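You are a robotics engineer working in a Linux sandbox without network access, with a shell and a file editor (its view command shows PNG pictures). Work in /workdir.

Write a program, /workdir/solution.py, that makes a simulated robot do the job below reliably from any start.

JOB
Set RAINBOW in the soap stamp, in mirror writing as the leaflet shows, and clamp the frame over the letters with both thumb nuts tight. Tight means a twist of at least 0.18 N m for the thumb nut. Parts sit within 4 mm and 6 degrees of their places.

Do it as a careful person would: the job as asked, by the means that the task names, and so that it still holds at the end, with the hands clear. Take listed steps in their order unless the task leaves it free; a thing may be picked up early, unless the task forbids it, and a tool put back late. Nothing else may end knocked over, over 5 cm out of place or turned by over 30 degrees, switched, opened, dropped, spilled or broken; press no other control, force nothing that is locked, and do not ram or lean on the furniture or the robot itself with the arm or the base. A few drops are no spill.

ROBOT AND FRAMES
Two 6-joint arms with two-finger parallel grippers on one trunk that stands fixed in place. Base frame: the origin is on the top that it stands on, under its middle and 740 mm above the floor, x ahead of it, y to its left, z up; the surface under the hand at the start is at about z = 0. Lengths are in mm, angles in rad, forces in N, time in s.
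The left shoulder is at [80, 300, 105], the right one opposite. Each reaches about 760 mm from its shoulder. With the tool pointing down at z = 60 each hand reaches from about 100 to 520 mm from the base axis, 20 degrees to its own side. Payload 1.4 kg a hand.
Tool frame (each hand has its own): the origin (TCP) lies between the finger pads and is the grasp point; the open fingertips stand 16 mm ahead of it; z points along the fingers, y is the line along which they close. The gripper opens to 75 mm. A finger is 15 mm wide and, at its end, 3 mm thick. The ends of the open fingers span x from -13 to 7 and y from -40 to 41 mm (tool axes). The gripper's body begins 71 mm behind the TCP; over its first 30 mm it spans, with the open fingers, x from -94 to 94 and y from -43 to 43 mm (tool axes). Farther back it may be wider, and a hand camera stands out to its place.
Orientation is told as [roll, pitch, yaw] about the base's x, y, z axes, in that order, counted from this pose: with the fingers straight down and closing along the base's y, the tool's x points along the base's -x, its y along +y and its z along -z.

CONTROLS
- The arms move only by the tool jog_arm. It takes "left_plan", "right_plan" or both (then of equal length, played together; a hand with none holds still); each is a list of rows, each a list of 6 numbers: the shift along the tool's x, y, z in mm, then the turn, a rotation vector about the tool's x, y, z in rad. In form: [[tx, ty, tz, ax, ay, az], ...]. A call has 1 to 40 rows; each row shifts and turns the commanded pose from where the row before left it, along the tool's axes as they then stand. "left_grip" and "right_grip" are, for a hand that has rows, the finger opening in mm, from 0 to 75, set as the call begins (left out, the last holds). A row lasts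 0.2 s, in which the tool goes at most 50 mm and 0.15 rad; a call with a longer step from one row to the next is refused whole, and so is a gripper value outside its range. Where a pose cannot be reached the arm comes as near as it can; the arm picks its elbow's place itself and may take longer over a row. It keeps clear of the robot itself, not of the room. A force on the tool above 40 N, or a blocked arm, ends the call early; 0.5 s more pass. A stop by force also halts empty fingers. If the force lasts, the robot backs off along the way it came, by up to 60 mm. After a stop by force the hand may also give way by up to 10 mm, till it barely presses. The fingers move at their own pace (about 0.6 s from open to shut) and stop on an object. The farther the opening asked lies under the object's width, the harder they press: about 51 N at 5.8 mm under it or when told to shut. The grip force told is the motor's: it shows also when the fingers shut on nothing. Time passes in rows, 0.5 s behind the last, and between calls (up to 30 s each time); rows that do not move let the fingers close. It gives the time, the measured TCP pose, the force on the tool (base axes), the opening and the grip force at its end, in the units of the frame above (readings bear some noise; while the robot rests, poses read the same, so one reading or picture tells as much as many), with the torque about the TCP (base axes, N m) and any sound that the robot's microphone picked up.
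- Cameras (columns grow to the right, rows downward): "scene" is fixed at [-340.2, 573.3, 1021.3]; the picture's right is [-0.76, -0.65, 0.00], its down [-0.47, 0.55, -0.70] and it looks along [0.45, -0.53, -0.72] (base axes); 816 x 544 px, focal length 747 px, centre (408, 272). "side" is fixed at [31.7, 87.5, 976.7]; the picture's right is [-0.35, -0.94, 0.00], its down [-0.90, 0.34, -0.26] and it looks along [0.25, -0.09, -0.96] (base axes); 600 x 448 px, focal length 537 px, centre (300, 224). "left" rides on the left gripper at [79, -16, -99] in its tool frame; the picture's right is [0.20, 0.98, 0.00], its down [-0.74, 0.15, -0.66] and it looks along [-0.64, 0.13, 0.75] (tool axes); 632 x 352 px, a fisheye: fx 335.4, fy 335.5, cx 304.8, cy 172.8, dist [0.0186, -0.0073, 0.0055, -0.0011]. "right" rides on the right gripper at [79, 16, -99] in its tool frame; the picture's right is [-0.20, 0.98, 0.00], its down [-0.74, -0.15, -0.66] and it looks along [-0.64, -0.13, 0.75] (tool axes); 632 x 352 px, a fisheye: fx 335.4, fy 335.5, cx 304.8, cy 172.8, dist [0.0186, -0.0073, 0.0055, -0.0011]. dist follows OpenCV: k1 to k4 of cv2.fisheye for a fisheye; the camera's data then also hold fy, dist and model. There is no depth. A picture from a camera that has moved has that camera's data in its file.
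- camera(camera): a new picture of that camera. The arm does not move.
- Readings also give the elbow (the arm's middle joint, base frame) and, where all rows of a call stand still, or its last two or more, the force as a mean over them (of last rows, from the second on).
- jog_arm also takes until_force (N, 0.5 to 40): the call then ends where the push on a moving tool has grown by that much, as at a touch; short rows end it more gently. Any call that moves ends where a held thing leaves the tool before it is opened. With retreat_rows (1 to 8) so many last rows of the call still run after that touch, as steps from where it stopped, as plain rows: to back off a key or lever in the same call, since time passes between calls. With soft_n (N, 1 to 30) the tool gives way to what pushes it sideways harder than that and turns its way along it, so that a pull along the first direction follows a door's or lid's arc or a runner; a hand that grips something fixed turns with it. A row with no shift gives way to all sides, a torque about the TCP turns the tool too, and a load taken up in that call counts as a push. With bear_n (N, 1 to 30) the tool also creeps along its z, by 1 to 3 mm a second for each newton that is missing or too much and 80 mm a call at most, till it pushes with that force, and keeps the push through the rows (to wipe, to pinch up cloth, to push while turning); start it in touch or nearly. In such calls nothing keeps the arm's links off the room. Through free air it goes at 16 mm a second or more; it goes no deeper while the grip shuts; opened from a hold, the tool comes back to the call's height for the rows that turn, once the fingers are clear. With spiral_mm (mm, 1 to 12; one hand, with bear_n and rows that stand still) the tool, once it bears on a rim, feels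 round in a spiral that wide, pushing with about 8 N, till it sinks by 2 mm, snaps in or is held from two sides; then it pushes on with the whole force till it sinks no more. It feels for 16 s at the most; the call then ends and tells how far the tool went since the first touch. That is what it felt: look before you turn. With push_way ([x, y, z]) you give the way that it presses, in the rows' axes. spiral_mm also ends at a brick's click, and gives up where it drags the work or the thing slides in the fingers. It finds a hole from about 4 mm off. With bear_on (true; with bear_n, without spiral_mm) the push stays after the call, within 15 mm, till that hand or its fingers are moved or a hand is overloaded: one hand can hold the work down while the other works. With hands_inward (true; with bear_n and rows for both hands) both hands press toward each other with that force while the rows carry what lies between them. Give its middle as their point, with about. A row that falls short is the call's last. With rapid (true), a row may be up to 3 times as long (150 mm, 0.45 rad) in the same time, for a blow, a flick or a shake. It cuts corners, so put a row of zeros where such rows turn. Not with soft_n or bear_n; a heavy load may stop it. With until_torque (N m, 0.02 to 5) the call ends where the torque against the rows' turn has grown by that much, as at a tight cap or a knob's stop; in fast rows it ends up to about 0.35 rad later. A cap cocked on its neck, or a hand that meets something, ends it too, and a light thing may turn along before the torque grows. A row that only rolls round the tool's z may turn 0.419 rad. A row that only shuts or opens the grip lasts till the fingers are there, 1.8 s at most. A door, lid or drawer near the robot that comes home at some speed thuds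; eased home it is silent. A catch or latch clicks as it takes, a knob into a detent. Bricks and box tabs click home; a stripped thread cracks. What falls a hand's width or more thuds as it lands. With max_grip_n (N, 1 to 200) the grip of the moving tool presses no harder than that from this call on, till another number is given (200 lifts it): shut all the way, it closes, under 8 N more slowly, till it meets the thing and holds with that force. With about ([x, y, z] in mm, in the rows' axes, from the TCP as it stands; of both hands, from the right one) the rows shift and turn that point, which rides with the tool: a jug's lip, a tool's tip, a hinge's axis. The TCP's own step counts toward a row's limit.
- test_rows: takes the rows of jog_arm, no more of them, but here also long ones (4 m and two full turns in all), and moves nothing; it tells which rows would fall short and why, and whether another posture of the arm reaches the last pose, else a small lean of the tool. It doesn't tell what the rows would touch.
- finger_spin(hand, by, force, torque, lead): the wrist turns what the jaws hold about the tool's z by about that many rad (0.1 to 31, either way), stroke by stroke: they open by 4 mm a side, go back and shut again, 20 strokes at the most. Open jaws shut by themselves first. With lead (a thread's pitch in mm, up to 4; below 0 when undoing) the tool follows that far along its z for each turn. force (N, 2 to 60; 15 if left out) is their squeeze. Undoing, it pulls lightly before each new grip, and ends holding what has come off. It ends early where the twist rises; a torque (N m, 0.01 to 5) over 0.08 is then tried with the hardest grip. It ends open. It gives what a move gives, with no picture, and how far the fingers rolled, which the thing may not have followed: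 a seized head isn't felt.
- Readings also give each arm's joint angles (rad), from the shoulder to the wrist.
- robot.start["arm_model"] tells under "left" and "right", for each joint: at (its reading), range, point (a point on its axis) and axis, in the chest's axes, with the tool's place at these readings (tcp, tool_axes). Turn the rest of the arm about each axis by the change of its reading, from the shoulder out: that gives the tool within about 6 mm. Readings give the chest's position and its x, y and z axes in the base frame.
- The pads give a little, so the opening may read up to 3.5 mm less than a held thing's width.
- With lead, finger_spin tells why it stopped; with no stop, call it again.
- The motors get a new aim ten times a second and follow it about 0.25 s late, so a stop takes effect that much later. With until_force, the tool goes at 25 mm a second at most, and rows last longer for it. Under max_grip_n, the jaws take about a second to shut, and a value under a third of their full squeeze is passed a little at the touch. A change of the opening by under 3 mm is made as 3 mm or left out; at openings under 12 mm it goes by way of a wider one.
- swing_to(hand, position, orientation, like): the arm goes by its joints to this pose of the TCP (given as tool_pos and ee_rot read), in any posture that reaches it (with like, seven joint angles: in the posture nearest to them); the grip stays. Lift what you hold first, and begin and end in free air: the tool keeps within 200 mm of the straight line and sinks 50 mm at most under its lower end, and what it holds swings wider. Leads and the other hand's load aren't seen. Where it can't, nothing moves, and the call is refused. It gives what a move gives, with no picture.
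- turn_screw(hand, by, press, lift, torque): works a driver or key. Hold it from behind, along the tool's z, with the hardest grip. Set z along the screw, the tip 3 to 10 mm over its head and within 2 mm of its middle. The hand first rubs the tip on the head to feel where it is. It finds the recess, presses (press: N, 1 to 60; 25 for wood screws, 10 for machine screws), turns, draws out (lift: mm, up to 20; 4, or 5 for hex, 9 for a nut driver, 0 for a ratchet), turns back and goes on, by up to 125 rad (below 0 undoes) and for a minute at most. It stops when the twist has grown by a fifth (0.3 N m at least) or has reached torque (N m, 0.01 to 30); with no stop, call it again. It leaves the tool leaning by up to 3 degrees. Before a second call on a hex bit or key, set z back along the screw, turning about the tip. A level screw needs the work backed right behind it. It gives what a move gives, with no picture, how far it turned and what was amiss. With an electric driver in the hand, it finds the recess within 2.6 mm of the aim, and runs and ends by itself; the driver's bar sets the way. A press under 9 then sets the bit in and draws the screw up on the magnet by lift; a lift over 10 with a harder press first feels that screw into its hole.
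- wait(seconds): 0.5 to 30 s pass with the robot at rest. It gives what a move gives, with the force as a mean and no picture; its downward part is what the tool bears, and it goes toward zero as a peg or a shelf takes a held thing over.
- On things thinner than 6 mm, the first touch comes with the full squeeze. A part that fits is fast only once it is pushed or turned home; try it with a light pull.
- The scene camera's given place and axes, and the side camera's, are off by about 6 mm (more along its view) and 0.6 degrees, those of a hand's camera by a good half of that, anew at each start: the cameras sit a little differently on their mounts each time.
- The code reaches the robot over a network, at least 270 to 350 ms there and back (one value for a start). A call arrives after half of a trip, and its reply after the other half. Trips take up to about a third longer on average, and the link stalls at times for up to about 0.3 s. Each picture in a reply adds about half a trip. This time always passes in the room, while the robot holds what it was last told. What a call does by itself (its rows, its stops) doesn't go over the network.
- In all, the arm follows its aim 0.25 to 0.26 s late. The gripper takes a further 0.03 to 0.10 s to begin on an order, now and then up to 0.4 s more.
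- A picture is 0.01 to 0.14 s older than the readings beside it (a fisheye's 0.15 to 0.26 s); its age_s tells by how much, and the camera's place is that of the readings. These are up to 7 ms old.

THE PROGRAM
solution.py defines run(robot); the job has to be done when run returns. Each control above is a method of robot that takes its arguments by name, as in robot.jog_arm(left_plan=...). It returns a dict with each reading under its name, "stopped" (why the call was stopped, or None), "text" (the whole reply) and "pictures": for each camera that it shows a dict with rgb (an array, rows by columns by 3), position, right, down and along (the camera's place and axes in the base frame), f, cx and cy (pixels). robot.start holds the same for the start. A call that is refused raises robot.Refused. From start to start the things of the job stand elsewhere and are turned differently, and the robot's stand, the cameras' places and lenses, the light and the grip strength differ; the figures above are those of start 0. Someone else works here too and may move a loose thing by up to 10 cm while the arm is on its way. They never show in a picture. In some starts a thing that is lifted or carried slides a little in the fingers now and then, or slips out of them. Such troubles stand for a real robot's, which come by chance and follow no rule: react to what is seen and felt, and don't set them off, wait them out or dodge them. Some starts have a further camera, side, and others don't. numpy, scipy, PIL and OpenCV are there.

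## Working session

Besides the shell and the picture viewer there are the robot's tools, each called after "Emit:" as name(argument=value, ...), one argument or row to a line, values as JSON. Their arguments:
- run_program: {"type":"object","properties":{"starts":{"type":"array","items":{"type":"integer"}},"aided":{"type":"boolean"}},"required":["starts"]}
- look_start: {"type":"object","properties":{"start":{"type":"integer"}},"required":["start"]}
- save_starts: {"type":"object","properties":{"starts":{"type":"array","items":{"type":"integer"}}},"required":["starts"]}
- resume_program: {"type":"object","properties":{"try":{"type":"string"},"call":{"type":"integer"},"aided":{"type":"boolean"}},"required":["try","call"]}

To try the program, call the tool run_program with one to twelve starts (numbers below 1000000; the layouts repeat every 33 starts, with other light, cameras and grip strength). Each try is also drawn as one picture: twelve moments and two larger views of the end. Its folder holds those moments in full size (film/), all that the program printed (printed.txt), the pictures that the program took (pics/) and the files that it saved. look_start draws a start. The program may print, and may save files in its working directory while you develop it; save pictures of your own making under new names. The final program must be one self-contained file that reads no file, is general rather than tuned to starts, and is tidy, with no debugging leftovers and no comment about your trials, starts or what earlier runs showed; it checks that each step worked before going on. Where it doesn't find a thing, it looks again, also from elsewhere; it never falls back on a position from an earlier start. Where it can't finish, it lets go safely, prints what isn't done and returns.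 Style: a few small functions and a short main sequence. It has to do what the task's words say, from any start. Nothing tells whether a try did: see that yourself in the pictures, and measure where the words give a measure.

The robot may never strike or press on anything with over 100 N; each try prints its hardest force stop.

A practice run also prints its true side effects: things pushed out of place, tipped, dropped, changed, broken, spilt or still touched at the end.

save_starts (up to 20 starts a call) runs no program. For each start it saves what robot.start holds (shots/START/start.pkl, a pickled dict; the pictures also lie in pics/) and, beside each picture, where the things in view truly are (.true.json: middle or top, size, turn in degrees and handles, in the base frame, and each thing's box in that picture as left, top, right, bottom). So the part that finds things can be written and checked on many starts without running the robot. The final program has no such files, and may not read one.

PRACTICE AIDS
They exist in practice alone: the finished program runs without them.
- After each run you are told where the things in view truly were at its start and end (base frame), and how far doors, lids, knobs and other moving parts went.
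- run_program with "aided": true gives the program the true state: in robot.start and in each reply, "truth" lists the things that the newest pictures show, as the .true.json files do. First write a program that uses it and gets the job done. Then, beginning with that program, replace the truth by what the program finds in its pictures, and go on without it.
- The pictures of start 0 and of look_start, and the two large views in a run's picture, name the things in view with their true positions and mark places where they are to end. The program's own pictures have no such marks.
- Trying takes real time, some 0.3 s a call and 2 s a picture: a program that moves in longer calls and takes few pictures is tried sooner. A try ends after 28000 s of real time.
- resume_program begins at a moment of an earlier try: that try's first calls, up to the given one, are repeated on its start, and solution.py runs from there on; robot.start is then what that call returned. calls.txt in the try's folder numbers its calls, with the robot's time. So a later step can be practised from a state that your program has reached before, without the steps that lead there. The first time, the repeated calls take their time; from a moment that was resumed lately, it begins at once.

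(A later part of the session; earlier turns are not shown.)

Emit:
run_program(
  starts=[212,213,214,215,216,217,218,219,220,221,222,223],
)

```text
start 212: the program ran to its end; ended at 1752 s after 628 calls; force stops 0; side effects: none; picture: runs/062_start212/film.png
truly, at the start (base frame, mm): red letter block middle [153.0, -46.0, 15.0], turned -34.0 degrees; orange letter block middle [428.0, 6.0, 15.0], turned -9.0 degrees; yellow letter block middle [425.0, -79.0, 15.0], turned -93.0 degrees; green letter block middle [109.0, 66.0, 15.0], turned 115.0 degrees; teal letter block middle [300.0, -176.0, 15.0], turned -7.0 degrees; blue letter block middle [284.0, 117.0, 15.0], turned 179.0 degrees; purple letter block middle [308.0, -263.0, 15.0], turned 114.0 degrees; clamp frame middle [290.0, -212.0, 4.0], turned 0.0 degrees; thumb nut middle [187.0, 184.0, 6.0], turned 150.0 degrees; thumb nut middle [124.0, -97.0, 6.0], turned 4.0 degrees; red soap arch middle [298.0, -342.0, 27.0], turned -86.0 degrees; green soap arch middle [213.0, -358.0, 17.0], turned -94.0 degrees; yellow soap arch middle [355.0, -500.0, 20.0], turned -93.0 degrees; rainbow leaflet middle [529.0, -500.0, 133.0], turned -90.0 degrees; rainbow mould middle [240.0, -500.0, 20.0], turned -90.0 degrees; letter rack middle [315.0, -40.0, 6.0], turned -90.0 degrees
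truly, at the end (base frame, mm): red letter block middle [217.0, -49.0, 31.0], turned -89.0 degrees; orange letter block middle [217.0, -36.0, 31.0], turned -89.0 degrees; yellow letter block middle [217.0, -24.0, 31.0], turned -89.0 degrees; green letter block middle [217.0, -12.0, 31.0], turned 91.0 degrees; teal letter block middle [217.0, 2.0, 31.0], turned -89.0 degrees; blue letter block middle [125.0, 127.0, 15.0], turned -120.0 degrees; purple letter block middle [308.0, -263.0, 15.0], turned 114.0 degrees; clamp frame middle [290.0, -212.0, 4.0], turned 0.0 degrees; thumb nut middle [181.0, 187.0, 6.0], turned 157.0 degrees; thumb nut middle [124.0, -97.0, 6.0], turned 4.0 degrees; rainbow mould middle [240.0, -500.0, 20.0], turned -90.0 degrees; green soap arch middle [213.0, -358.0, 17.0], turned -94.0 degrees; yellow soap arch middle [355.0, -500.0, 20.0], turned -93.0 degrees; red soap arch middle [298.0, -342.0, 27.0], turned -86.0 degrees; blue soap arch middle [215.0, -640.0, 13.0], turned -85.0 degrees; orange soap arch middle [300.0, -655.0, 24.0], turned -87.0 degrees
Trying again: R is not where it was.
Trying again: A is not where it was.
Trying again: A is not where it was.
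Trying again: B does not go into the pocket.
Trying again: the stamp is not where it was.
Trying again: the stamp is not where it was.
Trying again: the stamp is not where it was.
Trying again: the stamp is not where it was.
Trying again: O is not where it was.
Trying again: O is not where it was.
Trying again: the stamp is not where it was.
Trying again: the stamp is not where it was.
Trying again: the stamp is not where it was.
Trying again: O is not where it was.
Trying again: O is not where it was.
Trying again: the stamp is not where it was.
Trying again: the stamp is not where it was.
Trying again: O is not where it was.
Not done: setting the letters, laying the frame over them, starting the nuts, tightening the nuts (O could not be put in its place).

start 213: the program ran to its end; ended at 1976 s after 722 calls; force stops 0; side effects: none; picture: runs/062_start213/film.png
truly, at the start (base frame, mm): red letter block middle [154.0, 74.0, 15.0], turned -67.0 degrees; orange letter block middle [393.0, -84.0, 15.0], turned 108.0 degrees; yellow letter block middle [290.0, -163.0, 15.0], turned 141.0 degrees; green letter block middle [353.0, -276.0, 15.0], turned 171.0 degrees; teal letter block middle [359.0, -148.0, 15.0], turned 168.0 degrees; blue letter block middle [126.0, -179.0, 15.0], turned -93.0 degrees; purple letter block middle [269.0, 103.0, 15.0], turned 118.0 degrees; clamp frame middle [290.0, -212.0, 4.0], turned 0.0 degrees; thumb nut middle [395.0, 29.0, 6.0], turned -30.0 degrees; thumb nut middle [100.0, 126.0, 6.0], turned -25.0 degrees; red soap arch middle [298.0, -342.0, 27.0], turned -86.0 degrees; green soap arch middle [213.0, -358.0, 17.0], turned -94.0 degrees; yellow soap arch middle [355.0, -500.0, 20.0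], turned -93.0 degrees; rainbow leaflet middle [529.0, -500.0, 133.0], turned -90.0 degrees; rainbow mould middle [240.0, -500.0, 20.0], turned -90.0 degrees; letter rack middle [315.0, -40.0, 6.0], turned -90.0 degrees
truly, at the end (base frame, mm): red letter block middle [217.0, -81.0, 30.0], turned -91.0 degrees; orange letter block middle [217.0, -68.0, 30.0], turned -91.0 degrees; yellow letter block middle [217.0, -56.0, 30.0], turned -90.0 degrees; green letter block middle [217.0, -44.0, 30.0], turned -90.0 degrees; teal letter block middle [217.0, -30.0, 30.0], turned -90.0 degrees; blue letter block middle [217.0, -16.0, 30.0], turned -90.0 degrees; purple letter block middle [218.0, -1.0, 30.0], turned -91.0 degrees; clamp frame middle [218.0, -40.0, 27.0], turned 89.0 degrees; thumb nut middle [216.0, -127.0, 36.0], turned 140.0 degrees; thumb nut middle [218.0, 49.0, 37.0], turned -43.0 degrees; rainbow mould middle [240.0, -500.0, 20.0], turned -90.0 degrees; green soap arch middle [213.0, -358.0, 17.0], turned -94.0 degrees; yellow soap arch middle [355.0, -500.0, 20.0], turned -93.0 degrees; red soap arch middle [298.0, -342.0, 27.0], turned -86.0 degrees; blue soap arch middle [215.0, -640.0, 13.0], turned -85.0 degrees; orange soap arch middle [300.0, -655.0, 24.0], turned -87.0 degrees
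Trying again: nut 2 is not where it was.
RAINBOW is set and clamped.

start 214: the program ran to its end; ended at 2095 s after 748 calls; force stops 0; side effects: none; picture: runs/062_start214/film.png
truly, at the start (base frame, mm): red letter block middle [384.0, 105.0, 15.0], turned 168.0 degrees; orange letter block middle [149.0, 286.0, 15.0], turned 74.0 degrees; yellow letter block middle [317.0, -102.0, 15.0], turned -100.0 degrees; green letter block middle [70.0, 119.0, 15.0], turned 156.0 degrees; teal letter block middle [375.0, 38.0, 15.0], turned 161.0 degrees; blue letter block middle [174.0, -94.0, 15.0], turned -167.0 degrees; purple letter block middle [262.0, 223.0, 15.0], turned -174.0 degrees; clamp frame middle [165.0, -135.0, 4.0], turned -6.0 degrees; thumb nut middle [325.0, 254.0, 6.0], turned -118.0 degrees; thumb nut middle [64.0, 178.0, 6.0], turned -90.0 degrees; red soap arch middle [298.0, -242.0, 27.0], turned -86.0 degrees; yellow soap arch middle [355.0, -400.0, 20.0], turned -93.0 degrees; rainbow leaflet middle [529.0, -400.0, 133.0], turned -90.0 degrees; stamp leaflet middle [532.0, 131.0, 133.0], turned -86.0 degrees; green soap arch middle [213.0, -258.0, 17.0], turned -94.0 degrees; rainbow mould middle [240.0, -400.0, 20.0], turned -90.0 degrees
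truly, at the end (base frame, mm): red letter block middle [216.0, 19.0, 30.0], turned -90.0 degrees; orange letter block middle [216.0, 32.0, 30.0], turned -91.0 degrees; yellow letter block middle [216.0, 44.0, 30.0], turned -91.0 degrees; green letter block middle [216.0, 56.0, 30.0], turned -91.0 degrees; teal letter block middle [217.0, 70.0, 30.0], turned -91.0 degrees; blue letter block middle [217.0, 84.0, 30.0], turned -91.0 degrees; purple letter block middle [217.0, 99.0, 30.0], turned -91.0 degrees; clamp frame middle [217.0, 61.0, 27.0], turned -91.0 degrees; thumb nut middle [218.0, 148.0, 37.0], turned 176.0 degrees; thumb nut middle [216.0, -28.0, 37.0], turned -68.0 degrees; blue soap arch middle [215.0, -540.0, 13.0], turned -85.0 degrees; rainbow mould middle [240.0, -400.0, 20.0], turned -90.0 degrees; orange soap arch middle [300.0, -555.0, 24.0], turned -87.0 degrees; yellow soap arch middle [355.0, -400.0, 20.0], turned -93.0 degrees; green soap arch middle [213.0, -258.0, 17.0], turned -94.0 degrees; red soap arch middle [298.0, -242.0, 27.0], turned -86.0 degrees
RAINBOW is set and clamped.

start 215: the program ran to its end; ended at 2325 s after 815 calls; force stops 0; side effects: none; picture: runs/062_start215/film.png
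truly, at the start (base frame, mm): red letter block middle [380.0, 138.0, 15.0], turned 93.0 degrees; orange letter block middle [391.0, 58.0, 15.0], turned 87.0 degrees; yellow letter block middle [293.0, 178.0, 15.0], turned 75.0 degrees; green letter block middle [399.0, 214.0, 15.0], turned -106.0 degrees; teal letter block middle [87.0, -21.0, 15.0], turned -57.0 degrees; blue letter block middle [234.0, 245.0, 15.0], turned 132.0 degrees; purple letter block middle [381.0, -85.0, 15.0], turned -44.0 degrees; clamp frame middle [210.0, -199.0, 4.0], turned -1.0 degrees; thumb nut middle [371.0, 10.0, 6.0], turned 9.0 degrees; thumb nut middle [141.0, 28.0, 6.0], turned -21.0 degrees; red soap arch middle [298.0, -292.0, 27.0], turned -86.0 degrees; yellow soap arch middle [355.0, -450.0, 20.0], turned -93.0 degrees; rainbow leaflet middle [529.0, -450.0, 133.0], turned -90.0 degrees; green soap arch middle [213.0, -308.0, 17.0], turned -94.0 degrees; rainbow mould middle [240.0, -450.0, 20.0], turned -90.0 degrees; stamp leaflet middle [576.0, 46.0, 133.0], turned -100.0 degrees
truly, at the end (base frame, mm): red letter block middle [217.0, -32.0, 30.0], turned -90.0 degrees; orange letter block middle [217.0, -18.0, 30.0], turned -90.0 degrees; yellow letter block middle [217.0, -6.0, 30.0], turned 90.0 degrees; green letter block middle [217.0, 6.0, 30.0], turned -90.0 degrees; teal letter block middle [217.0, 19.0, 30.0], turned -90.0 degrees; blue letter block middle [217.0, 33.0, 30.0], turned 90.0 degrees; purple letter block middle [218.0, 48.0, 30.0], turned -91.0 degrees; clamp frame middle [218.0, 10.0, 27.0], turned 89.0 degrees; thumb nut middle [216.0, -78.0, 36.0], turned -54.0 degrees; thumb nut middle [218.0, 98.0, 37.0], turned -16.0 degrees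; rainbow mould middle [240.0, -450.0, 20.0], turned -90.0 degrees; blue soap arch middle [215.0, -590.0, 13.0], turned -85.0 degrees; orange soap arch middle [300.0, -605.0, 24.0], turned -87.0 degrees; yellow soap arch middle [355.0, -450.0, 20.0], turned -93.0 degrees; green soap arch middle [213.0, -308.0, 17.0], turned -94.0 degrees; red soap arch middle [298.0, -292.0, 27.0], turned -86.0 degrees
Trying again: the fingers missed nut 1.
RAINBOW is set and clamped.

start 216: the program ran to its end; ended at 2066 s after 739 calls; force stops 0; side effects: none; picture: runs/062_start216/film.png
truly, at the start (base frame, mm): red letter block middle [129.0, 138.0, 15.0], turned 2.0 degrees; orange letter block middle [357.0, -105.0, 15.0], turned 2.0 degrees; yellow letter block middle [264.0, 133.0, 15.0], turned -116.0 degrees; green letter block middle [90.0, -56.0, 15.0], turned -159.0 degrees; teal letter block middle [422.0, -127.0, 15.0], turned -122.0 degrees; blue letter block middle [387.0, -27.0, 15.0], turned -59.0 degrees; purple letter block middle [102.0, -171.0, 15.0], turned 11.0 degrees; clamp frame middle [265.0, -205.0, 4.0], turned 8.0 degrees; thumb nut middle [395.0, 32.0, 6.0], turned -127.0 degrees; thumb nut middle [264.0, 219.0, 6.0], turned -88.0 degrees; red soap arch middle [298.0, -342.0, 27.0], turned -86.0 degrees; green soap arch middle [213.0, -358.0, 17.0], turned -94.0 degrees; yellow soap arch middle [355.0, -500.0, 20.0], turned -93.0 degrees; rainbow leaflet middle [529.0, -500.0, 133.0], turned -90.0 degrees; rainbow mould middle [240.0, -500.0, 20.0], turned -90.0 degrees; letter rack middle [315.0, -40.0, 6.0], turned -90.0 degrees
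truly, at the end (base frame, mm): red letter block middle [217.0, -81.0, 30.0], turned -91.0 degrees; orange letter block middle [217.0, -67.0, 30.0], turned -91.0 degrees; yellow letter block middle [217.0, -55.0, 30.0], turned -91.0 degrees; green letter block middle [217.0, -43.0, 30.0], turned -90.0 degrees; teal letter block middle [217.0, -30.0, 30.0], turned -90.0 degrees; blue letter block middle [217.0, -16.0, 30.0], turned 89.0 degrees; purple letter block middle [218.0, 0.0, 30.0], turned -91.0 degrees; clamp frame middle [218.0, -39.0, 27.0], turned 89.0 degrees; thumb nut middle [216.0, -127.0, 36.0], turned 53.0 degrees; thumb nut middle [218.0, 49.0, 37.0], turned -151.0 degrees; rainbow mould middle [240.0, -500.0, 20.0], turned -90.0 degrees; green soap arch middle [213.0, -358.0, 17.0], turned -94.0 degrees; blue soap arch middle [215.0, -640.0, 13.0], turned -85.0 degrees; yellow soap arch middle [355.0, -500.0, 20.0], turned -93.0 degrees; red soap arch middle [298.0, -342.0, 27.0], turned -86.0 degrees; orange soap arch middle [300.0, -655.0, 24.0], turned -87.0 degrees
RAINBOW is set and clamped.

start 217: the program ran to its end; ended at 2221 s after 801 calls; force stops 0; side effects: none; picture: runs/062_start217/film.png
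truly, at the start (base frame, mm): red letter block middle [410.0, 300.0, 15.0], turned 29.0 degrees; orange letter block middle [260.0, 207.0, 15.0], turned -84.0 degrees; yellow letter block middle [384.0, -79.0, 15.0], turned 168.0 degrees; green letter block middle [163.0, -13.0, 15.0], turned 177.0 degrees; teal letter block middle [364.0, 21.0, 15.0], turned -2.0 degrees; blue letter block middle [159.0, 259.0, 15.0], turned 5.0 degrees; purple letter block middle [343.0, 243.0, 15.0], turned 177.0 degrees; clamp frame middle [205.0, -141.0, 4.0], turned -176.0 degrees; thumb nut middle [152.0, 121.0, 6.0], turned -57.0 degrees; thumb nut middle [71.0, 128.0, 6.0], turned 91.0 degrees; red soap arch middle [298.0, -242.0, 27.0], turned -86.0 degrees; yellow soap arch middle [355.0, -400.0, 20.0], turned -93.0 degrees; rainbow leaflet middle [532.0, -400.0, 133.0], turned -90.0 degrees; green soap arch middle [213.0, -258.0, 17.0], turned -94.0 degrees; rainbow mould middle [240.0, -400.0, 20.0], turned -90.0 degrees; stamp leaflet middle [553.0, 76.0, 133.0], turned -89.0 degrees
truly, at the end (base frame, mm): red letter block middle [216.0, 18.0, 30.0], turned -91.0 degrees; orange letter block middle [216.0, 32.0, 30.0], turned -91.0 degrees; yellow letter block middle [217.0, 44.0, 30.0], turned -91.0 degrees; green letter block middle [217.0, 56.0, 30.0], turned 89.0 degrees; teal letter block middle [217.0, 70.0, 30.0], turned -91.0 degrees; blue letter block middle [217.0, 83.0, 30.0], turned -91.0 degrees; purple letter block middle [218.0, 99.0, 30.0], turned -91.0 degrees; clamp frame middle [217.0, 61.0, 27.0], turned -91.0 degrees; thumb nut middle [216.0, -28.0, 37.0], turned -131.0 degrees; thumb nut middle [218.0, 148.0, 37.0], turned 24.0 degrees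; blue soap arch middle [215.0, -540.0, 13.0], turned -85.0 degrees; rainbow mould middle [240.0, -400.0, 20.0], turned -90.0 degrees; orange soap arch middle [300.0, -555.0, 24.0], turned -87.0 degrees; yellow soap arch middle [355.0, -400.0, 20.0], turned -93.0 degrees; green soap arch middle [213.0, -258.0, 17.0], turned -94.0 degrees; red soap arch middle [298.0, -242.0, 27.0], turned -86.0 degrees
Trying again: the right arm was stopped: out of reach.
RAINBOW is set and clamped.

start 218: the program ran to its end; ended at 2021 s after 723 calls; force stops 0; side effects: none; picture: runs/062_start218/film.png
truly, at the start (base frame, mm): red letter block middle [425.0, -174.0, 15.0], turned 77.0 degrees; orange letter block middle [257.0, 74.0, 15.0], turned 77.0 degrees; yellow letter block middle [292.0, 22.0, 15.0], turned 160.0 degrees; green letter block middle [378.0, -221.0, 15.0], turned 162.0 degrees; teal letter block middle [171.0, 7.0, 15.0], turned -110.0 degrees; blue letter block middle [311.0, 84.0, 15.0], turned 130.0 degrees; purple letter block middle [250.0, 135.0, 15.0], turned -180.0 degrees; clamp frame middle [237.0, -337.0, 4.0], turned 179.0 degrees; thumb nut middle [420.0, -130.0, 6.0], turned -149.0 degrees; thumb nut middle [113.0, -13.0, 6.0], turned 86.0 degrees; red soap arch middle [298.0, -442.0, 27.0], turned -86.0 degrees; letter rack middle [315.0, -140.0, 6.0], turned -90.0 degrees; soap stamp body middle [217.0, -140.0, 20.0], turned -90.0 degrees; green soap arch middle [213.0, -458.0, 17.0], turned -94.0 degrees; stamp leaflet middle [570.0, -64.0, 133.0], turned -95.0 degrees; yellow soap arch middle [355.0, -600.0, 20.0], turned -93.0 degrees
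truly, at the end (base frame, mm): red letter block middle [217.0, -181.0, 30.0], turned -90.0 degrees; orange letter block middle [217.0, -167.0, 30.0], turned -91.0 degrees; yellow letter block middle [217.0, -155.0, 30.0], turned -91.0 degrees; green letter block middle [217.0, -143.0, 30.0], turned -91.0 degrees; teal letter block middle [217.0, -129.0, 30.0], turned -91.0 degrees; blue letter block middle [217.0, -116.0, 30.0], turned -91.0 degrees; purple letter block middle [218.0, -100.0, 30.0], turned -91.0 degrees; clamp frame middle [218.0, -139.0, 27.0], turned -91.0 degrees; thumb nut middle [216.0, -228.0, 36.0], turned 33.0 degrees; thumb nut middle [218.0, -52.0, 37.0], turned 74.0 degrees; green soap arch middle [213.0, -458.0, 17.0], turned -94.0 degrees; red soap arch middle [298.0, -442.0, 27.0], turned -86.0 degrees; rainbow mould middle [240.0, -600.0, 20.0], turned -90.0 degrees; yellow soap arch middle [355.0, -600.0, 20.0], turned -93.0 degrees; blue soap arch middle [215.0, -740.0, 13.0], turned -85.0 degrees; orange soap arch middle [300.0, -755.0, 24.0], turned -87.0 degrees
RAINBOW is set and clamped.

start 219: the program ran to its end; ended at 2055 s after 759 calls; force stops 0; side effects: none; picture: runs/062_start219/film.png
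truly, at the start (base frame, mm): red letter block middle [377.0, -71.0, 15.0], turned -27.0 degrees; orange letter block middle [280.0, -108.0, 15.0], turned 105.0 degrees; yellow letter block middle [301.0, -158.0, 15.0], turned 164.0 degrees; green letter block middle [137.0, -216.0, 15.0], turned 104.0 degrees; teal letter block middle [370.0, -155.0, 15.0], turned -119.0 degrees; blue letter block middle [105.0, 174.0, 15.0], turned -160.0 degrees; purple letter block middle [275.0, 65.0, 15.0], turned -151.0 degrees; clamp frame middle [290.0, -212.0, 4.0], turned 0.0 degrees; thumb nut middle [264.0, 272.0, 6.0], turned -104.0 degrees; thumb nut middle [147.0, -11.0, 6.0], turned 165.0 degrees; red soap arch middle [298.0, -342.0, 27.0], turned -86.0 degrees; green soap arch middle [213.0, -358.0, 17.0], turned -94.0 degrees; yellow soap arch middle [355.0, -500.0, 20.0], turned -93.0 degrees; rainbow leaflet middle [529.0, -500.0, 133.0], turned -90.0 degrees; rainbow mould middle [240.0, -500.0, 20.0], turned -90.0 degrees; letter rack middle [319.0, 27.0, 6.0], turned -87.0 degrees
truly, at the end (base frame, mm): red letter block middle [217.0, -81.0, 30.0], turned -91.0 degrees; orange letter block middle [217.0, -67.0, 30.0], turned -91.0 degrees; yellow letter block middle [217.0, -55.0, 30.0], turned -90.0 degrees; green letter block middle [217.0, -43.0, 30.0], turned 89.0 degrees; teal letter block middle [217.0, -29.0, 30.0], turned -91.0 degrees; blue letter block middle [217.0, -16.0, 30.0], turned -91.0 degrees; purple letter block middle [218.0, 0.0, 30.0], turned -91.0 degrees; clamp frame middle [218.0, -40.0, 27.0], turned 89.0 degrees; thumb nut middle [218.0, 49.0, 37.0], turned -178.0 degrees; thumb nut middle [216.0, -127.0, 36.0], turned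 17.0 degrees; rainbow mould middle [240.0, -500.0, 20.0], turned -90.0 degrees; green soap arch middle [213.0, -358.0, 17.0], turned -94.0 degrees; red soap arch middle [298.0, -342.0, 27.0], turned -86.0 degrees; yellow soap arch middle [355.0, -500.0, 20.0], turned -93.0 degrees; blue soap arch middle [215.0, -640.0, 13.0], turned -85.0 degrees; orange soap arch middle [300.0, -655.0, 24.0], turned -87.0 degrees
RAINBOW is set and clamped.

start 220: the program ran to its end; ended at 1995 s after 736 calls; force stops 0; side effects: none; picture: runs/062_start220/film.png
truly, at the start (base frame, mm): red letter block middle [376.0, -68.0, 15.0], turned 86.0 degrees; orange letter block middle [139.0, -54.0, 15.0], turned 64.0 degrees; yellow letter block middle [368.0, 7.0, 15.0], turned 28.0 degrees; green letter block middle [376.0, -164.0, 15.0], turned 114.0 degrees; teal letter block middle [380.0, -123.0, 15.0], turned 107.0 degrees; blue letter block middle [390.0, -249.0, 15.0], turned 45.0 degrees; purple letter block middle [362.0, -382.0, 15.0], turned 79.0 degrees; clamp frame middle [290.0, -312.0, 4.0], turned 0.0 degrees; thumb nut middle [62.0, -99.0, 6.0], turned -129.0 degrees; thumb nut middle [277.0, 20.0, 6.0], turned -37.0 degrees; red soap arch middle [298.0, -442.0, 27.0], turned -86.0 degrees; letter rack middle [315.0, -140.0, 6.0], turned -90.0 degrees; soap stamp body middle [217.0, -140.0, 20.0], turned -90.0 degrees; green soap arch middle [213.0, -458.0, 17.0], turned -94.0 degrees; stamp leaflet middle [555.0, -33.0, 133.0], turned -96.0 degrees; yellow soap arch middle [355.0, -600.0, 20.0], turned -93.0 degrees
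truly, at the end (base frame, mm): red letter block middle [217.0, -181.0, 30.0], turned -91.0 degrees; orange letter block middle [217.0, -167.0, 30.0], turned -91.0 degrees; yellow letter block middle [217.0, -155.0, 30.0], turned 89.0 degrees; green letter block middle [217.0, -143.0, 30.0], turned -91.0 degrees; teal letter block middle [217.0, -129.0, 30.0], turned -91.0 degrees; blue letter block middle [217.0, -116.0, 30.0], turned 89.0 degrees; purple letter block middle [218.0, -100.0, 30.0], turned -91.0 degrees; clamp frame middle [218.0, -138.0, 27.0], turned 89.0 degrees; thumb nut middle [218.0, -51.0, 37.0], turned -130.0 degrees; thumb nut middle [216.0, -227.0, 36.0], turned -170.0 degrees; green soap arch middle [213.0, -458.0, 17.0], turned -94.0 degrees; red soap arch middle [298.0, -442.0, 27.0], turned -86.0 degrees; rainbow mould middle [240.0, -600.0, 20.0], turned -90.0 degrees; yellow soap arch middle [355.0, -600.0, 20.0], turned -93.0 degrees; blue soap arch middle [215.0, -740.0, 13.0], turned -85.0 degrees; orange soap arch middle [300.0, -755.0, 24.0], turned -87.0 degrees
RAINBOW is set and clamped.

start 221: the program ran to its end; ended at 2180 s after 779 calls; force stops 0; side effects: none; picture: runs/062_start221/film.png
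truly, at the start (base frame, mm): red letter block middle [301.0, 153.0, 15.0], turned -53.0 degrees; orange letter block middle [126.0, -148.0, 15.0], turned 11.0 degrees; yellow letter block middle [179.0, 184.0, 15.0], turned 64.0 degrees; green letter block middle [400.0, -73.0, 15.0], turned -118.0 degrees; teal letter block middle [129.0, 107.0, 15.0], turned -160.0 degrees; blue letter block middle [149.0, -314.0, 15.0], turned -159.0 degrees; purple letter block middle [269.0, -19.0, 15.0], turned 3.0 degrees; clamp frame middle [271.0, -222.0, 4.0], turned -4.0 degrees; thumb nut middle [277.0, 99.0, 6.0], turned -10.0 degrees; thumb nut middle [155.0, -15.0, 6.0], turned 62.0 degrees; red soap arch middle [298.0, -342.0, 27.0], turned -86.0 degrees; green soap arch middle [213.0, -358.0, 17.0], turned -94.0 degrees; yellow soap arch middle [355.0, -500.0, 20.0], turned -93.0 degrees; rainbow leaflet middle [529.0, -500.0, 133.0], turned -90.0 degrees; rainbow mould middle [240.0, -500.0, 20.0], turned -90.0 degrees; letter rack middle [315.0, -40.0, 6.0], turned -90.0 degrees
truly, at the end (base frame, mm): red letter block middle [217.0, -83.0, 30.0], turned -91.0 degrees; orange letter block middle [217.0, -69.0, 30.0], turned -91.0 degrees; yellow letter block middle [217.0, -57.0, 30.0], turned 89.0 degrees; green letter block middle [217.0, -45.0, 30.0], turned 90.0 degrees; teal letter block middle [217.0, -31.0, 30.0], turned -90.0 degrees; blue letter block middle [217.0, -18.0, 30.0], turned -90.0 degrees; purple letter block middle [218.0, -2.0, 30.0], turned -91.0 degrees; clamp frame middle [218.0, -40.0, 27.0], turned 89.0 degrees; thumb nut middle [216.0, -129.0, 36.0], turned -160.0 degrees; thumb nut middle [218.0, 47.0, 37.0], turned 146.0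 degrees; rainbow mould middle [240.0, -500.0, 20.0], turned -90.0 degrees; green soap arch middle [213.0, -358.0, 17.0], turned -94.0 degrees; red soap arch middle [298.0, -342.0, 27.0], turned -86.0 degrees; yellow soap arch middle [355.0, -500.0, 20.0], turned -93.0 degrees; blue soap arch middle [215.0, -640.0, 13.0], turned -85.0 degrees; orange soap arch middle [300.0, -655.0, 24.0], turned -87.0 degrees
RAINBOW is set and clamped.

start 222: the program ran to its end; ended at 2245 s after 814 calls; force stops 0; side effects: none; picture: runs/062_start222/film.png
truly, at the start (base frame, mm): red letter block middle [107.0, 28.0, 15.0], turned 70.0 degrees; orange letter block middle [141.0, 290.0, 15.0], turned -131.0 degrees; yellow letter block middle [131.0, 155.0, 15.0], turned -173.0 degrees; green letter block middle [383.0, -49.0, 15.0], turned 17.0 degrees; teal letter block middle [141.0, -55.0, 15.0], turned 128.0 degrees; blue letter block middle [268.0, 205.0, 15.0], turned -176.0 degrees; purple letter block middle [314.0, 183.0, 15.0], turned 92.0 degrees; clamp frame middle [238.0, -153.0, 4.0], turned -8.0 degrees; thumb nut middle [221.0, 161.0, 6.0], turned -165.0 degrees; thumb nut middle [85.0, 147.0, 6.0], turned 22.0 degrees; red soap arch middle [298.0, -292.0, 27.0], turned -86.0 degrees; yellow soap arch middle [355.0, -450.0, 20.0], turned -93.0 degrees; rainbow leaflet middle [529.0, -450.0, 133.0], turned -90.0 degrees; green soap arch middle [213.0, -308.0, 17.0], turned -94.0 degrees; rainbow mould middle [240.0, -450.0, 20.0], turned -90.0 degrees; stamp leaflet middle [525.0, 15.0, 133.0], turned -94.0 degrees
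truly, at the end (base frame, mm): red letter block middle [217.0, -32.0, 30.0], turned -91.0 degrees; orange letter block middle [217.0, -18.0, 30.0], turned -91.0 degrees; yellow letter block middle [217.0, -6.0, 30.0], turned -90.0 degrees; green letter block middle [217.0, 6.0, 30.0], turned 90.0 degrees; teal letter block middle [217.0, 19.0, 30.0], turned -91.0 degrees; blue letter block middle [217.0, 33.0, 30.0], turned -90.0 degrees; purple letter block middle [218.0, 48.0, 30.0], turned -91.0 degrees; clamp frame middle [218.0, 10.0, 27.0], turned 89.0 degrees; thumb nut middle [216.0, -78.0, 36.0], turned 89.0 degrees; thumb nut middle [218.0, 98.0, 37.0], turned -8.0 degrees; rainbow mould middle [240.0, -450.0, 20.0], turned -90.0 degrees; blue soap arch middle [215.0, -590.0, 13.0], turned -85.0 degrees; orange soap arch middle [300.0, -605.0, 24.0], turned -87.0 degrees; yellow soap arch middle [355.0, -450.0, 20.0], turned -93.0 degrees; green soap arch middle [213.0, -308.0, 17.0], turned -94.0 degrees; red soap arch middle [298.0, -292.0, 27.0], turned -86.0 degrees
Trying again: the left arm was stopped: out of reach.
RAINBOW is set and clamped.

start 223: the program ran to its end; ended at 2408 s after 901 calls; force stops 0; side effects: none; picture: runs/062_start223/film.png
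truly, at the start (base frame, mm): red letter block middle [391.0, -104.0, 15.0], turned 95.0 degrees; orange letter block middle [287.0, 124.0, 15.0], turned -11.0 degrees; yellow letter block middle [317.0, 179.0, 15.0], turned 51.0 degrees; green letter block middle [97.0, 105.0, 15.0], turned -123.0 degrees; teal letter block middle [162.0, 107.0, 15.0], turned 93.0 degrees; blue letter block middle [354.0, -285.0, 15.0], turned -93.0 degrees; purple letter block middle [358.0, 167.0, 15.0], turned 166.0 degrees; clamp frame middle [309.0, -215.0, 4.0], turned -7.0 degrees; thumb nut middle [206.0, 144.0, 6.0], turned 7.0 degrees; thumb nut middle [384.0, 55.0, 6.0], turned -149.0 degrees; red soap arch middle [298.0, -342.0, 27.0], turned -86.0 degrees; green soap arch middle [213.0, -358.0, 17.0], turned -94.0 degrees; yellow soap arch middle [355.0, -500.0, 20.0], turned -93.0 degrees; rainbow leaflet middle [529.0, -500.0, 133.0], turned -90.0 degrees; rainbow mould middle [240.0, -500.0, 20.0], turned -90.0 degrees; letter rack middle [315.0, -40.0, 6.0], turned -90.0 degrees
truly, at the end (base frame, mm): red letter block middle [217.0, -79.0, 30.0], turned -91.0 degrees; orange letter block middle [217.0, -66.0, 30.0], turned -91.0 degrees; yellow letter block middle [217.0, -54.0, 30.0], turned 89.0 degrees; green letter block middle [217.0, -42.0, 30.0], turned -91.0 degrees; teal letter block middle [217.0, -28.0, 30.0], turned -91.0 degrees; blue letter block middle [217.0, -15.0, 30.0], turned -91.0 degrees; purple letter block middle [218.0, 1.0, 30.0], turned -91.0 degrees; clamp frame middle [218.0, -40.0, 27.0], turned 89.0 degrees; thumb nut middle [218.0, 49.0, 37.0], turned -28.0 degrees; thumb nut middle [216.0, -127.0, 36.0], turned 10.0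 degrees; rainbow mould middle [240.0, -500.0, 20.0], turned -90.0 degrees; green soap arch middle [213.0, -358.0, 17.0], turned -94.0 degrees; red soap arch middle [298.0, -342.0, 27.0], turned -86.0 degrees; yellow soap arch middle [355.0, -500.0, 20.0], turned -93.0 degrees; blue soap arch middle [215.0, -640.0, 13.0], turned -85.0 degrees; orange soap arch middle [300.0, -655.0, 24.0], turned -87.0 degrees
Trying again: the right arm was stopped: stopped in row 8 (right hand): the held thing left the tool; the commanded pose is now the measured one.
Trying again: the right arm was stopped: stopped in row 8 (right hand): the held thing left the tool; the commanded pose is now the measured one.
RAINBOW is set and clamped.
```

View /workdir/runs/062_start212/film.png

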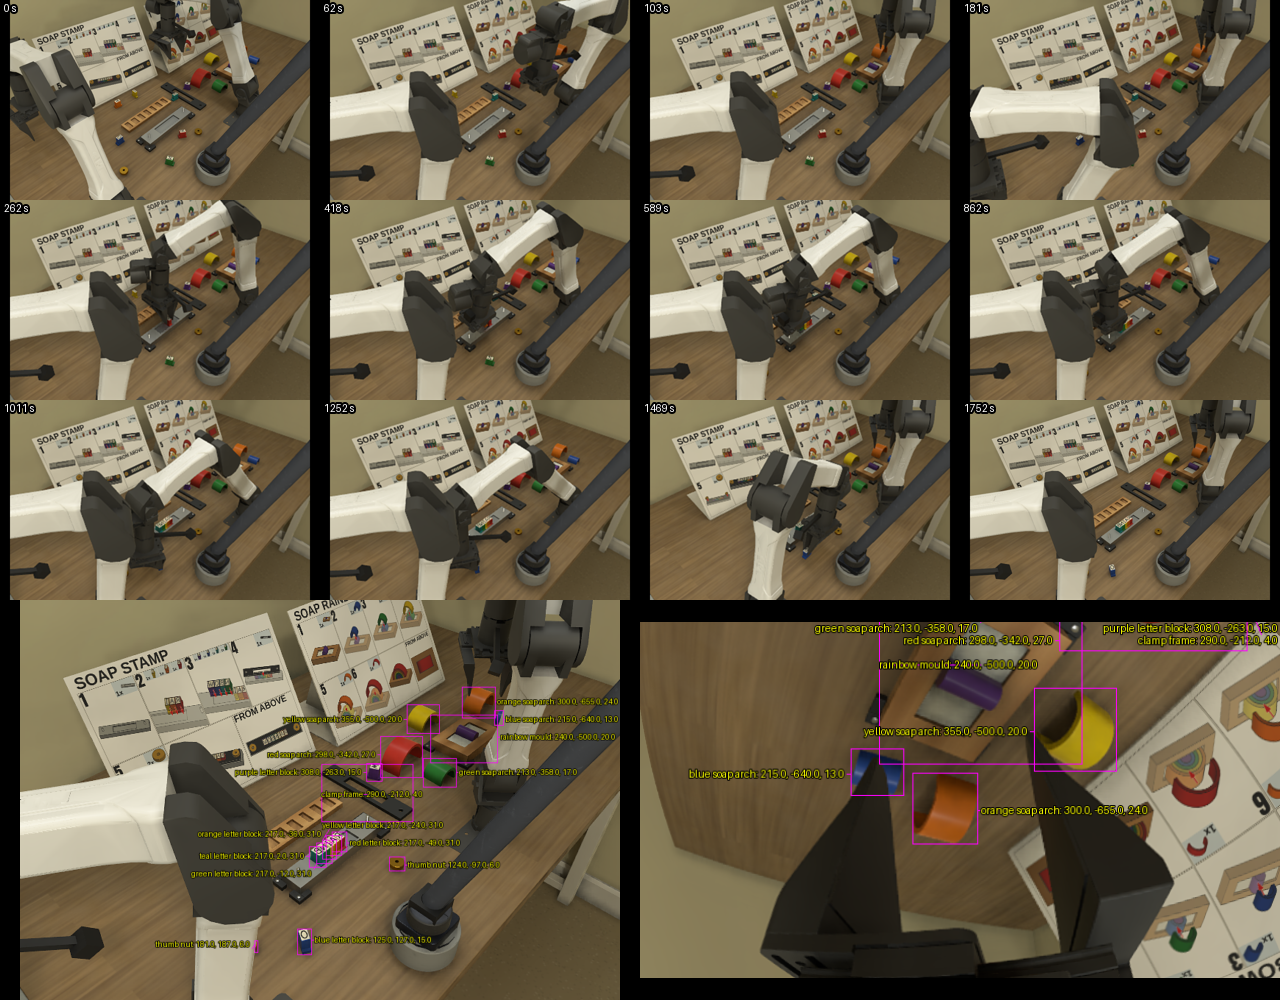

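```bash
cd /workdir; ls runs/062_start212 runs/062_start212/pics | head -40; ls runs/062_start212/pics | wc -l; cat src/c_view.py
```

```text
runs/062_start212:
calls.txt
film
film.png
pics
printed.txt
solution.py

runs/062_start212/pics:
000_left.json
000_left.png
000_right.json
000_right.png
000_scene.json
000_scene.png
000_side.json
000_side.png
011_right.json
011_right.png
015_right.json
015_right.png
020_right.json
020_right.png
024_right.json
024_right.png
028_right.json
028_right.png
032_right.json
032_right.png
036_right.json
036_right.png
040_right.json
040_right.png
044_right.json
044_right.png
048_right.json
048_right.png
052_right.json
052_right.png
060_left.json
268


# ---------------------------------------------------------------- pictures

def hue(rgb):
    r, g, b = np.moveaxis(rgb / (rgb.sum(-1, keepdims=True) + 6), -1, 0)
    return np.stack([(r - g) / 2 ** 0.5, (r + g - 2 * b) / 6 ** 0.5], -1)


def ramp(value, start, end):
    return np.clip((value - start) / (end - start), 0, 1)


def colour_maps(rgb, cast):
    """For each of COLOURS, how well each pixel fits it. The wooden top, of about the hue `cast`, sets the balance."""
    rgb = cv2.GaussianBlur(rgb, (0, 0), 0.6)
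    glare = ramp(rgb[..., 0], 238, 248) * ramp(rgb[..., 1] - rgb[..., 2], 20, 35)
    wood = np.float32((norm(hue(rgb) - cast, axis=-1) < 0.04) & (rgb.sum(-1) > 110))[..., None]
    mean = ((rgb * wood).sum((0, 1)) + 1000 * WOOD) / (wood.sum() + 1000)
    top = (cv2.blur(rgb * wood, (91, 91)) + 0.05 * mean) / (cv2.blur(wood, (91, 91))[..., None] + 0.05)
    tint, light = hue(rgb * WOOD / mean), rgb.sum(-1) / top.sum(-1)
    centres = dict(HUES, wood=hue(top * WOOD / mean))
    far = np.array([((tint - np.float32(centre)) ** 2).sum(-1) for centre in centres.values()])
    maps = np.exp((far.min(0) - far) / 0.0015)
    maps = dict(zip(HUES, maps / maps.sum(0)))
    maps["yellow"], maps["brass"] = (np.maximum(maps[one] + 0.6 * maps[other], glare)
                                     for one, other in (("yellow", "brass"), ("brass", "yellow")))
    pale = maps["wood"] * ramp(light, 1.5, 1.9)
    maps["wood"] = maps["wood"] - pale
    maps["white"] = cv2.morphologyEx(maps["grey"] * ramp(light, 0.7, 1.1) + pale, cv2.MORPH_CLOSE, np.ones((3, 3)))
    maps["black"] = (maps["grey"] + maps["wood"] * ramp(light, 0.5, 0.35)) * ramp(light, 1.15, 0.85)
    maps["beech"] = maps["wood"] * ramp(light, 1.05, 1.2)
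    return np.float32(list(maps.values()))


CONTRASTS = np.float32([(0.58, 0.58, 0.58), (1.4, -1.4, 0), (0.8, 0.8, -1.6)]).T


def line_maps(rgb):
    """For each of eight directions, how near each pixel is to a clear edge that runs that way (0 to 1)."""
    level = cv2.GaussianBlur(rgb, (0, 0), 0.9) @ CONTRASTS
    down, right = np.gradient(level, axis=(0, 1)) / np.sqrt(level[..., :1].clip(0) + 30)
    doubled = ((down - 1j * right) ** 2).sum(-1)
    strength, maps = np.minimum(np.sqrt(abs(doubled)) * 1.2, 1) ** 2, []
    for angle in np.arange(8) * np.pi / 4:
        near = np.float32(strength * np.exp(3 * np.cos(np.angle(doubled) - angle) - 3))
        for _ in range(8):
            near = np.maximum(near, 0.75 * cv2.dilate(near, None))
        maps.append(cv2.GaussianBlur(near, (0, 0), 1))
    return np.array(maps)


def camera_pose(picture):
    axes = np.transpose([picture["right"], picture["down"], picture["along"]])
    return pose(picture["position"], Rotation.from_matrix(axes).as_rotvec())


class View:
    """A fisheye picture. place(x) is the camera's pose for the estimator's state x."""

    def __init__(self, picture, place, cast):
        self.rgb, self.place = np.float32(picture["rgb"]), place
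        self.focal = np.array([picture["f"], picture["fy"]])
        self.centre, self.bend = np.array([picture["cx"], picture["cy"]]), picture["dist"]
        self.maps, self.lines = colour_maps(self.rgb, cast), line_maps(self.rgb)
        self.bare = self.maps[COLOURS.index("wood")].copy()
        self.dull = self.maps[[COLOURS.index(name) for name in ("wood", "grey", "white")]].sum(0).clip(0, 1)
        self.rays = self.pixel_rays()
        self.free = np.pad(np.full(np.subtract(self.rays.shape[:2], 2), 1e4, np.float32), 1)
        self.layers, self.seen = {}, set()
        self.focus(None)

    def stretch(self, angle):
        return angle * np.polyval([*self.bend[::-1], 1], angle ** 2)

    def project(self, points):
        off = np.hypot(points[..., :1], points[..., 1:2]) + 1e-9
        return points[..., :2] * (self.stretch(np.arctan2(off, points[..., 2:])) / off) * self.focal + self.centre

    def pixel_rays(self):
        """The line of sight of every second pixel."""
        flat = (np.stack(np.indices(self.rgb.shape[:2])[::-1, ::2, ::2], -1) + 0.5 - self.centre) / self.focal
        angles = np.linspace(0, 1.5, 400)
        angle = np.interp(norm(flat, axis=-1, keepdims=True), self.stretch(angles), angles)
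        return np.float32(np.concatenate([unit(flat) * np.sin(angle), np.cos(angle)], -1))

    def pixels(self, points):
        """Rows and columns of points in the camera's frame, and whether nothing known hides them."""
        at = (self.project(points) + 0.5).astype(int)
        row, column = at[..., 1].clip(0, self.rgb.shape[0] - 1), at[..., 0].clip(0, self.rgb.shape[1] - 1)
        return row, column, np.einsum("...i,...i", points, points) < self.near[row // 2, column // 2] ** 2

    def sample(self, at):
        flat = np.float32(at).reshape(len(at), -1, 2)
        return cv2.remap(self.rgb, flat, None, cv2.INTER_LINEAR).reshape(at.shape[:-1] + (3,))

    def draw(self, key, shape, place, margin):
        """Notes how far away a shape, grown by the margin, stands in each pixel."""
        layer = self.layers[key] = self.free.copy()
        for part, solid in zip(shape.parts, shape.solids):
            corners = carry(place, part)
            middle = corners.mean(0)
            sine = (norm(corners - middle, axis=1).max() + 2 * margin) / norm(middle)
            cone = self.rays @ unit(middle) > (np.sqrt(1 - sine ** 2) if sine < 1 else -1)
            hit = first_hit(solid @ inv(place) - (0, 0, 0, margin), np.zeros(3), self.rays[cone])
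            layer[cone] = np.minimum(layer[cone], hit)

    def focus(self, key, shaded=False):
        """From now on, everything drawn but this counts as hiding what lies behind it.
        In the hand's shade, pale faces may look like wood."""
        self.shade = 0.85 * shaded
        self.near = np.min([self.free] + [layer for other, layer in self.layers.items() if other is not key], 0)


def first_hit(solid, eye, rays):
    """After how many of its lengths each ray from the eye enters a convex solid; inf if never."""
    rate = rays @ solid[:, :3].T + 1e-12
    cross = -(solid[:, :3] @ eye + solid[:, 3]) / rate
    enter, leave = np.where(rate < 0, cross, 0).max(1), np.where(rate > 0, cross, np.inf).min(1)
    return np.where(enter < leave, enter, np.inf)


def faces(eye, points, normals):
    return eye @ normals.T - (points * normals).sum(1)


def match(view, shape, poses):
    """For poses in the camera's frame: how well the shape's colours fill its outline and stop there (-1 to 1),
    and the share of it that is in sight."""
    eye = inv(poses)[:, :3, 3]
    points, normals = np.swapaxes(shape.skin, 0, 1)
    facing = faces(eye, points, normals).clip(0)
    row, column, clear = view.pixels(carry(poses, points))
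    seen = facing * clear
    fill = np.maximum(view.maps[shape.paint, row, column], shape.pale * view.shade * view.dull[row, column])
    inside = (seen * fill).sum(1) / (seen.sum(1) + 1e-6)
    points, _, left, right = np.swapaxes(shape.outline, 0, 1)
    row, column, clear = view.pixels(carry(poses, points + (left + right) * shape.step * 0.5))
    brink = clear * (faces(eye, points, left) * faces(eye, points, right) < 0)
    outside = (brink * view.maps[COLOURS.index(shape.colour), row, column]).sum(1) / (brink.sum(1) + 1)
    return inside - outside, seen.sum(1) / (facing.sum(1) + 1e-6)


def showing(edges, eye):
    """Which edges face the eye; blunt ones show only as part of the outline."""
    points, _, left, right = np.swapaxes(edges, 0, 1)
    one, other = faces(eye, points, left) > 0, faces(eye, points, right) > 0
    return np.where((left * right).sum(1) > 0.6, one != other, one | other)


def merit(view, shape, poses):
    """How well both the colours and the edges of a shape fit at these poses in the camera's frame."""
    fit, share = match(view, shape, poses)
    edges = shape.edges[::1 + len(shape.edges) // 160]
    points = carry(poses, edges[:, 0])
    way = view.project(carry(poses, edges[:, 0] + edges[:, 1])) - view.project(points)
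    slant = np.round(np.arctan2(way[..., 1], way[..., 0]) * 8 / np.pi).astype(int) % 8
    row, column, clear = view.pixels(points)
    shown = clear * showing(edges, inv(poses)[:, :3, 3])
    return (fit + (shown * view.lines[slant, row, column]).sum(1) / (shown.sum(1) + 5)) * share ** 0.25 / 2


def climb(view, shape, poses, vary, to_camera=np.eye(4), rounds=11, count=90):
    """The best fitting pose near the given ones, and its worth; vary(poses, random numbers) makes new ones."""
    for i in range(rounds + 1):
        worth = merit(view, shape, to_camera @ poses)
        best = poses[np.argsort(-worth)[:6]]
        poses = np.vstack([best, vary(best[np.arange(count) % len(best)], RANDOM.normal(0, 0.76 ** i, (count, 6)))])
    return best[0], worth.max()


def nudge(poses, six, shape):
    """Shifts poses and turns them about the shape's middle, in the axes that they are given in."""
    middles = carry(poses, shape.middle[None])[..., 0, :]
    return pose(middles + six[..., :3], six[..., 3:]) @ pose(-middles) @ poses


def resting(shape, spots, count):
    """Random resting poses with the shape's middle over one of the spots; it stands upright in many."""
    rests = shape.rests[RANDOM.integers(-2, len(shape.rests), count).clip(0)]
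    turns = np.outer(RANDOM.uniform(-np.pi, np.pi, count), Z)
    centred = pose(-carry(rests, shape.middle[None])[:, 0] * (1, 1, 0)) @ rests
    return pose(spots[RANDOM.integers(len(spots), size=count)], turns) @ centred


def leaning(view, to_camera, shape, place):
    """The best fitting pose of a shape that is tilted out of a resting pose, and its worth."""
    def vary(poses, six):
        poses = nudge(poses, six * (2, 2, 2, 0.15, 0.15, 0.15), shape)
        return shape.grounded(poses, shape.bottom(poses).clip(0, shape.bottom(place)))

    tilted, worth = climb(view, shape, place[None], vary, to_camera, 14)
    return tilted, (worth - 0.06) * (tilted[2, :3] @ place[2, :3] < 0.985)


def search(view, camera, shape, spots):
    """The best fitting poses of a shape over the given spots of the top, with their worth. Small parts may lean."""
    to_camera, found, tilted = inv(camera), [], []
    shows = cv2.blur(view.maps[COLOURS.index(shape.colour)], (int(shape.step * 3),) * 2) > 0.4
    shows &= cv2.blur(view.bare, (int(shape.radius + 60),) * 2) > 0.15
    row, column, clear = view.pixels(carry(to_camera, spots + Z * shape.middle[2]))
    spots = spots[shows[row, column] & clear]
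    if len(spots) < 3:
        return found
    poses = resting(shape, spots, 500 * int(np.clip(len(spots) / 20, 3, 12)))
    fit, share = np.hstack([match(view, shape, to_camera @ some) for some in np.split(poses, len(poses) // 500)])
    worth = fit * np.sqrt(share)
    poses = poses[np.argsort(-worth)][:(worth > 0.25).sum()]
    steps = shape.step * np.array([1, 1, 0, 0, 0, 1.5 / shape.radius])
    while len(poses) and len(found) < 6:
        middles, upright = carry(poses, shape.middle[None])[:, 0], poses[:, 2, 2] > 0.9
        close = (norm(middles - middles[0], axis=1) < max(25, shape.radius * 0.4)) & (upright == upright[0])
        place, worth = climb(view, shape, poses[close][:200], lambda m, six: nudge(m, six * steps, shape), to_camera)
        found.append((place, worth))
        if len(shape.rests) > 1 and worth > (0.42 if upright[0] else 0.48):
            tilted.append(leaning(view, to_camera, shape, place))
        poses = poses[~close]
    return sorted(found + tilted, key=lambda item: -item[1])


def visible_edges(view, shape, place, height):
    """Points and tangents of the edges that show with the shape at this place in the camera's frame.
    height(points) tells how far its points lie over the top, which hides the lowest edges."""
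    eye = inv(place)[:3, 3]
    points, tangents = shape.edges[:, 0], shape.edges[:, 1]
    keep = showing(shape.edges, eye) & (height(points) > 2.5) & view.pixels(carry(place, points))[2]
    for solid in shape.solids:
        keep &= first_hit(solid + (0, 0, 0, 0.8), eye, points - eye) > 1
    return points[keep], tangents[keep]


def edge_offsets(view, at, across, reach):
    """How far from each pixel, along its normal, the nearest clear edge lies, and how strong it is."""
    offsets = np.arange(-reach - 1.5, reach + 1.6, 0.5)
    along = np.multiply.outer([-1.2, 0, 1.2], across[:, ::-1] * (1, -1))
    strips = view.sample(at[:, None, None] + offsets[:, None, None] * across[:, None, None]
                         + along.swapaxes(0, 1)[:, None])
    level = strips.mean(2) @ CONTRASTS
    slope = level[:, 3:-1] - level[:, 1:-3] + (level[:, 4:] - level[:, :-4]) / 2
    strength = norm(slope, axis=-1) / np.sqrt(level[:, 2:-2, 0] + 30)
    before, here, after, offsets = strength[:, :-2], strength[:, 1:-1], strength[:, 2:], offsets[3:-3]
    peak = here * ((here >= before) & (here > after))
    best = np.arange(len(at)), (np.minimum(peak, 3 + peak / 5) * np.exp(-(offsets / reach) ** 2)).argmax(1)
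    fine = (before - after)[best] / ((before + after - 2 * here)[best] - 1e-9)
    return offsets[best[1]] + fine.clip(-1, 1) / 4, peak[best]


def edge_terms(view, shape, place, points, tangents, reach):
    """The normal equations for the twist that lays these edge points on the picture's edges, and the share
    of them that lie on one. Rounded edges make the shape's size, and so its distance, uncertain."""
    at = view.project(carry(place, points))
    across = unit(view.project(carry(place, points + tangents * 0.1)) - at)[:, ::-1] * (-1, 1)
    offset, strength = edge_offsets(view, at, across, reach)
    rate = ((view.project(carry(place @ twist(np.eye(6) * 1e-3), points)) - at) * across).sum(-1) * 1e3
    weight = (strength / 2 - 0.3).clip(0, 1) / (1 + (3 * offset / reach) ** 2)
    weight *= 2 * min(1, 40 / (weight.sum() + 1e-9))
    farther = place[:3, 3] @ place[:3, :3] @ rate[:3] * shape.rounding ** 2 / 3.5
    unexplained = np.eye(len(at)) - np.outer(farther, weight * farther) / (1 + weight @ farther ** 2)
    offset = unexplained @ offset
    return rate * weight @ unexplained @ rate.T, rate @ (weight * offset), np.mean((strength > 1) & (abs(offset) < 0.9))


RANDOM = np.random.default_rng(0)
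```

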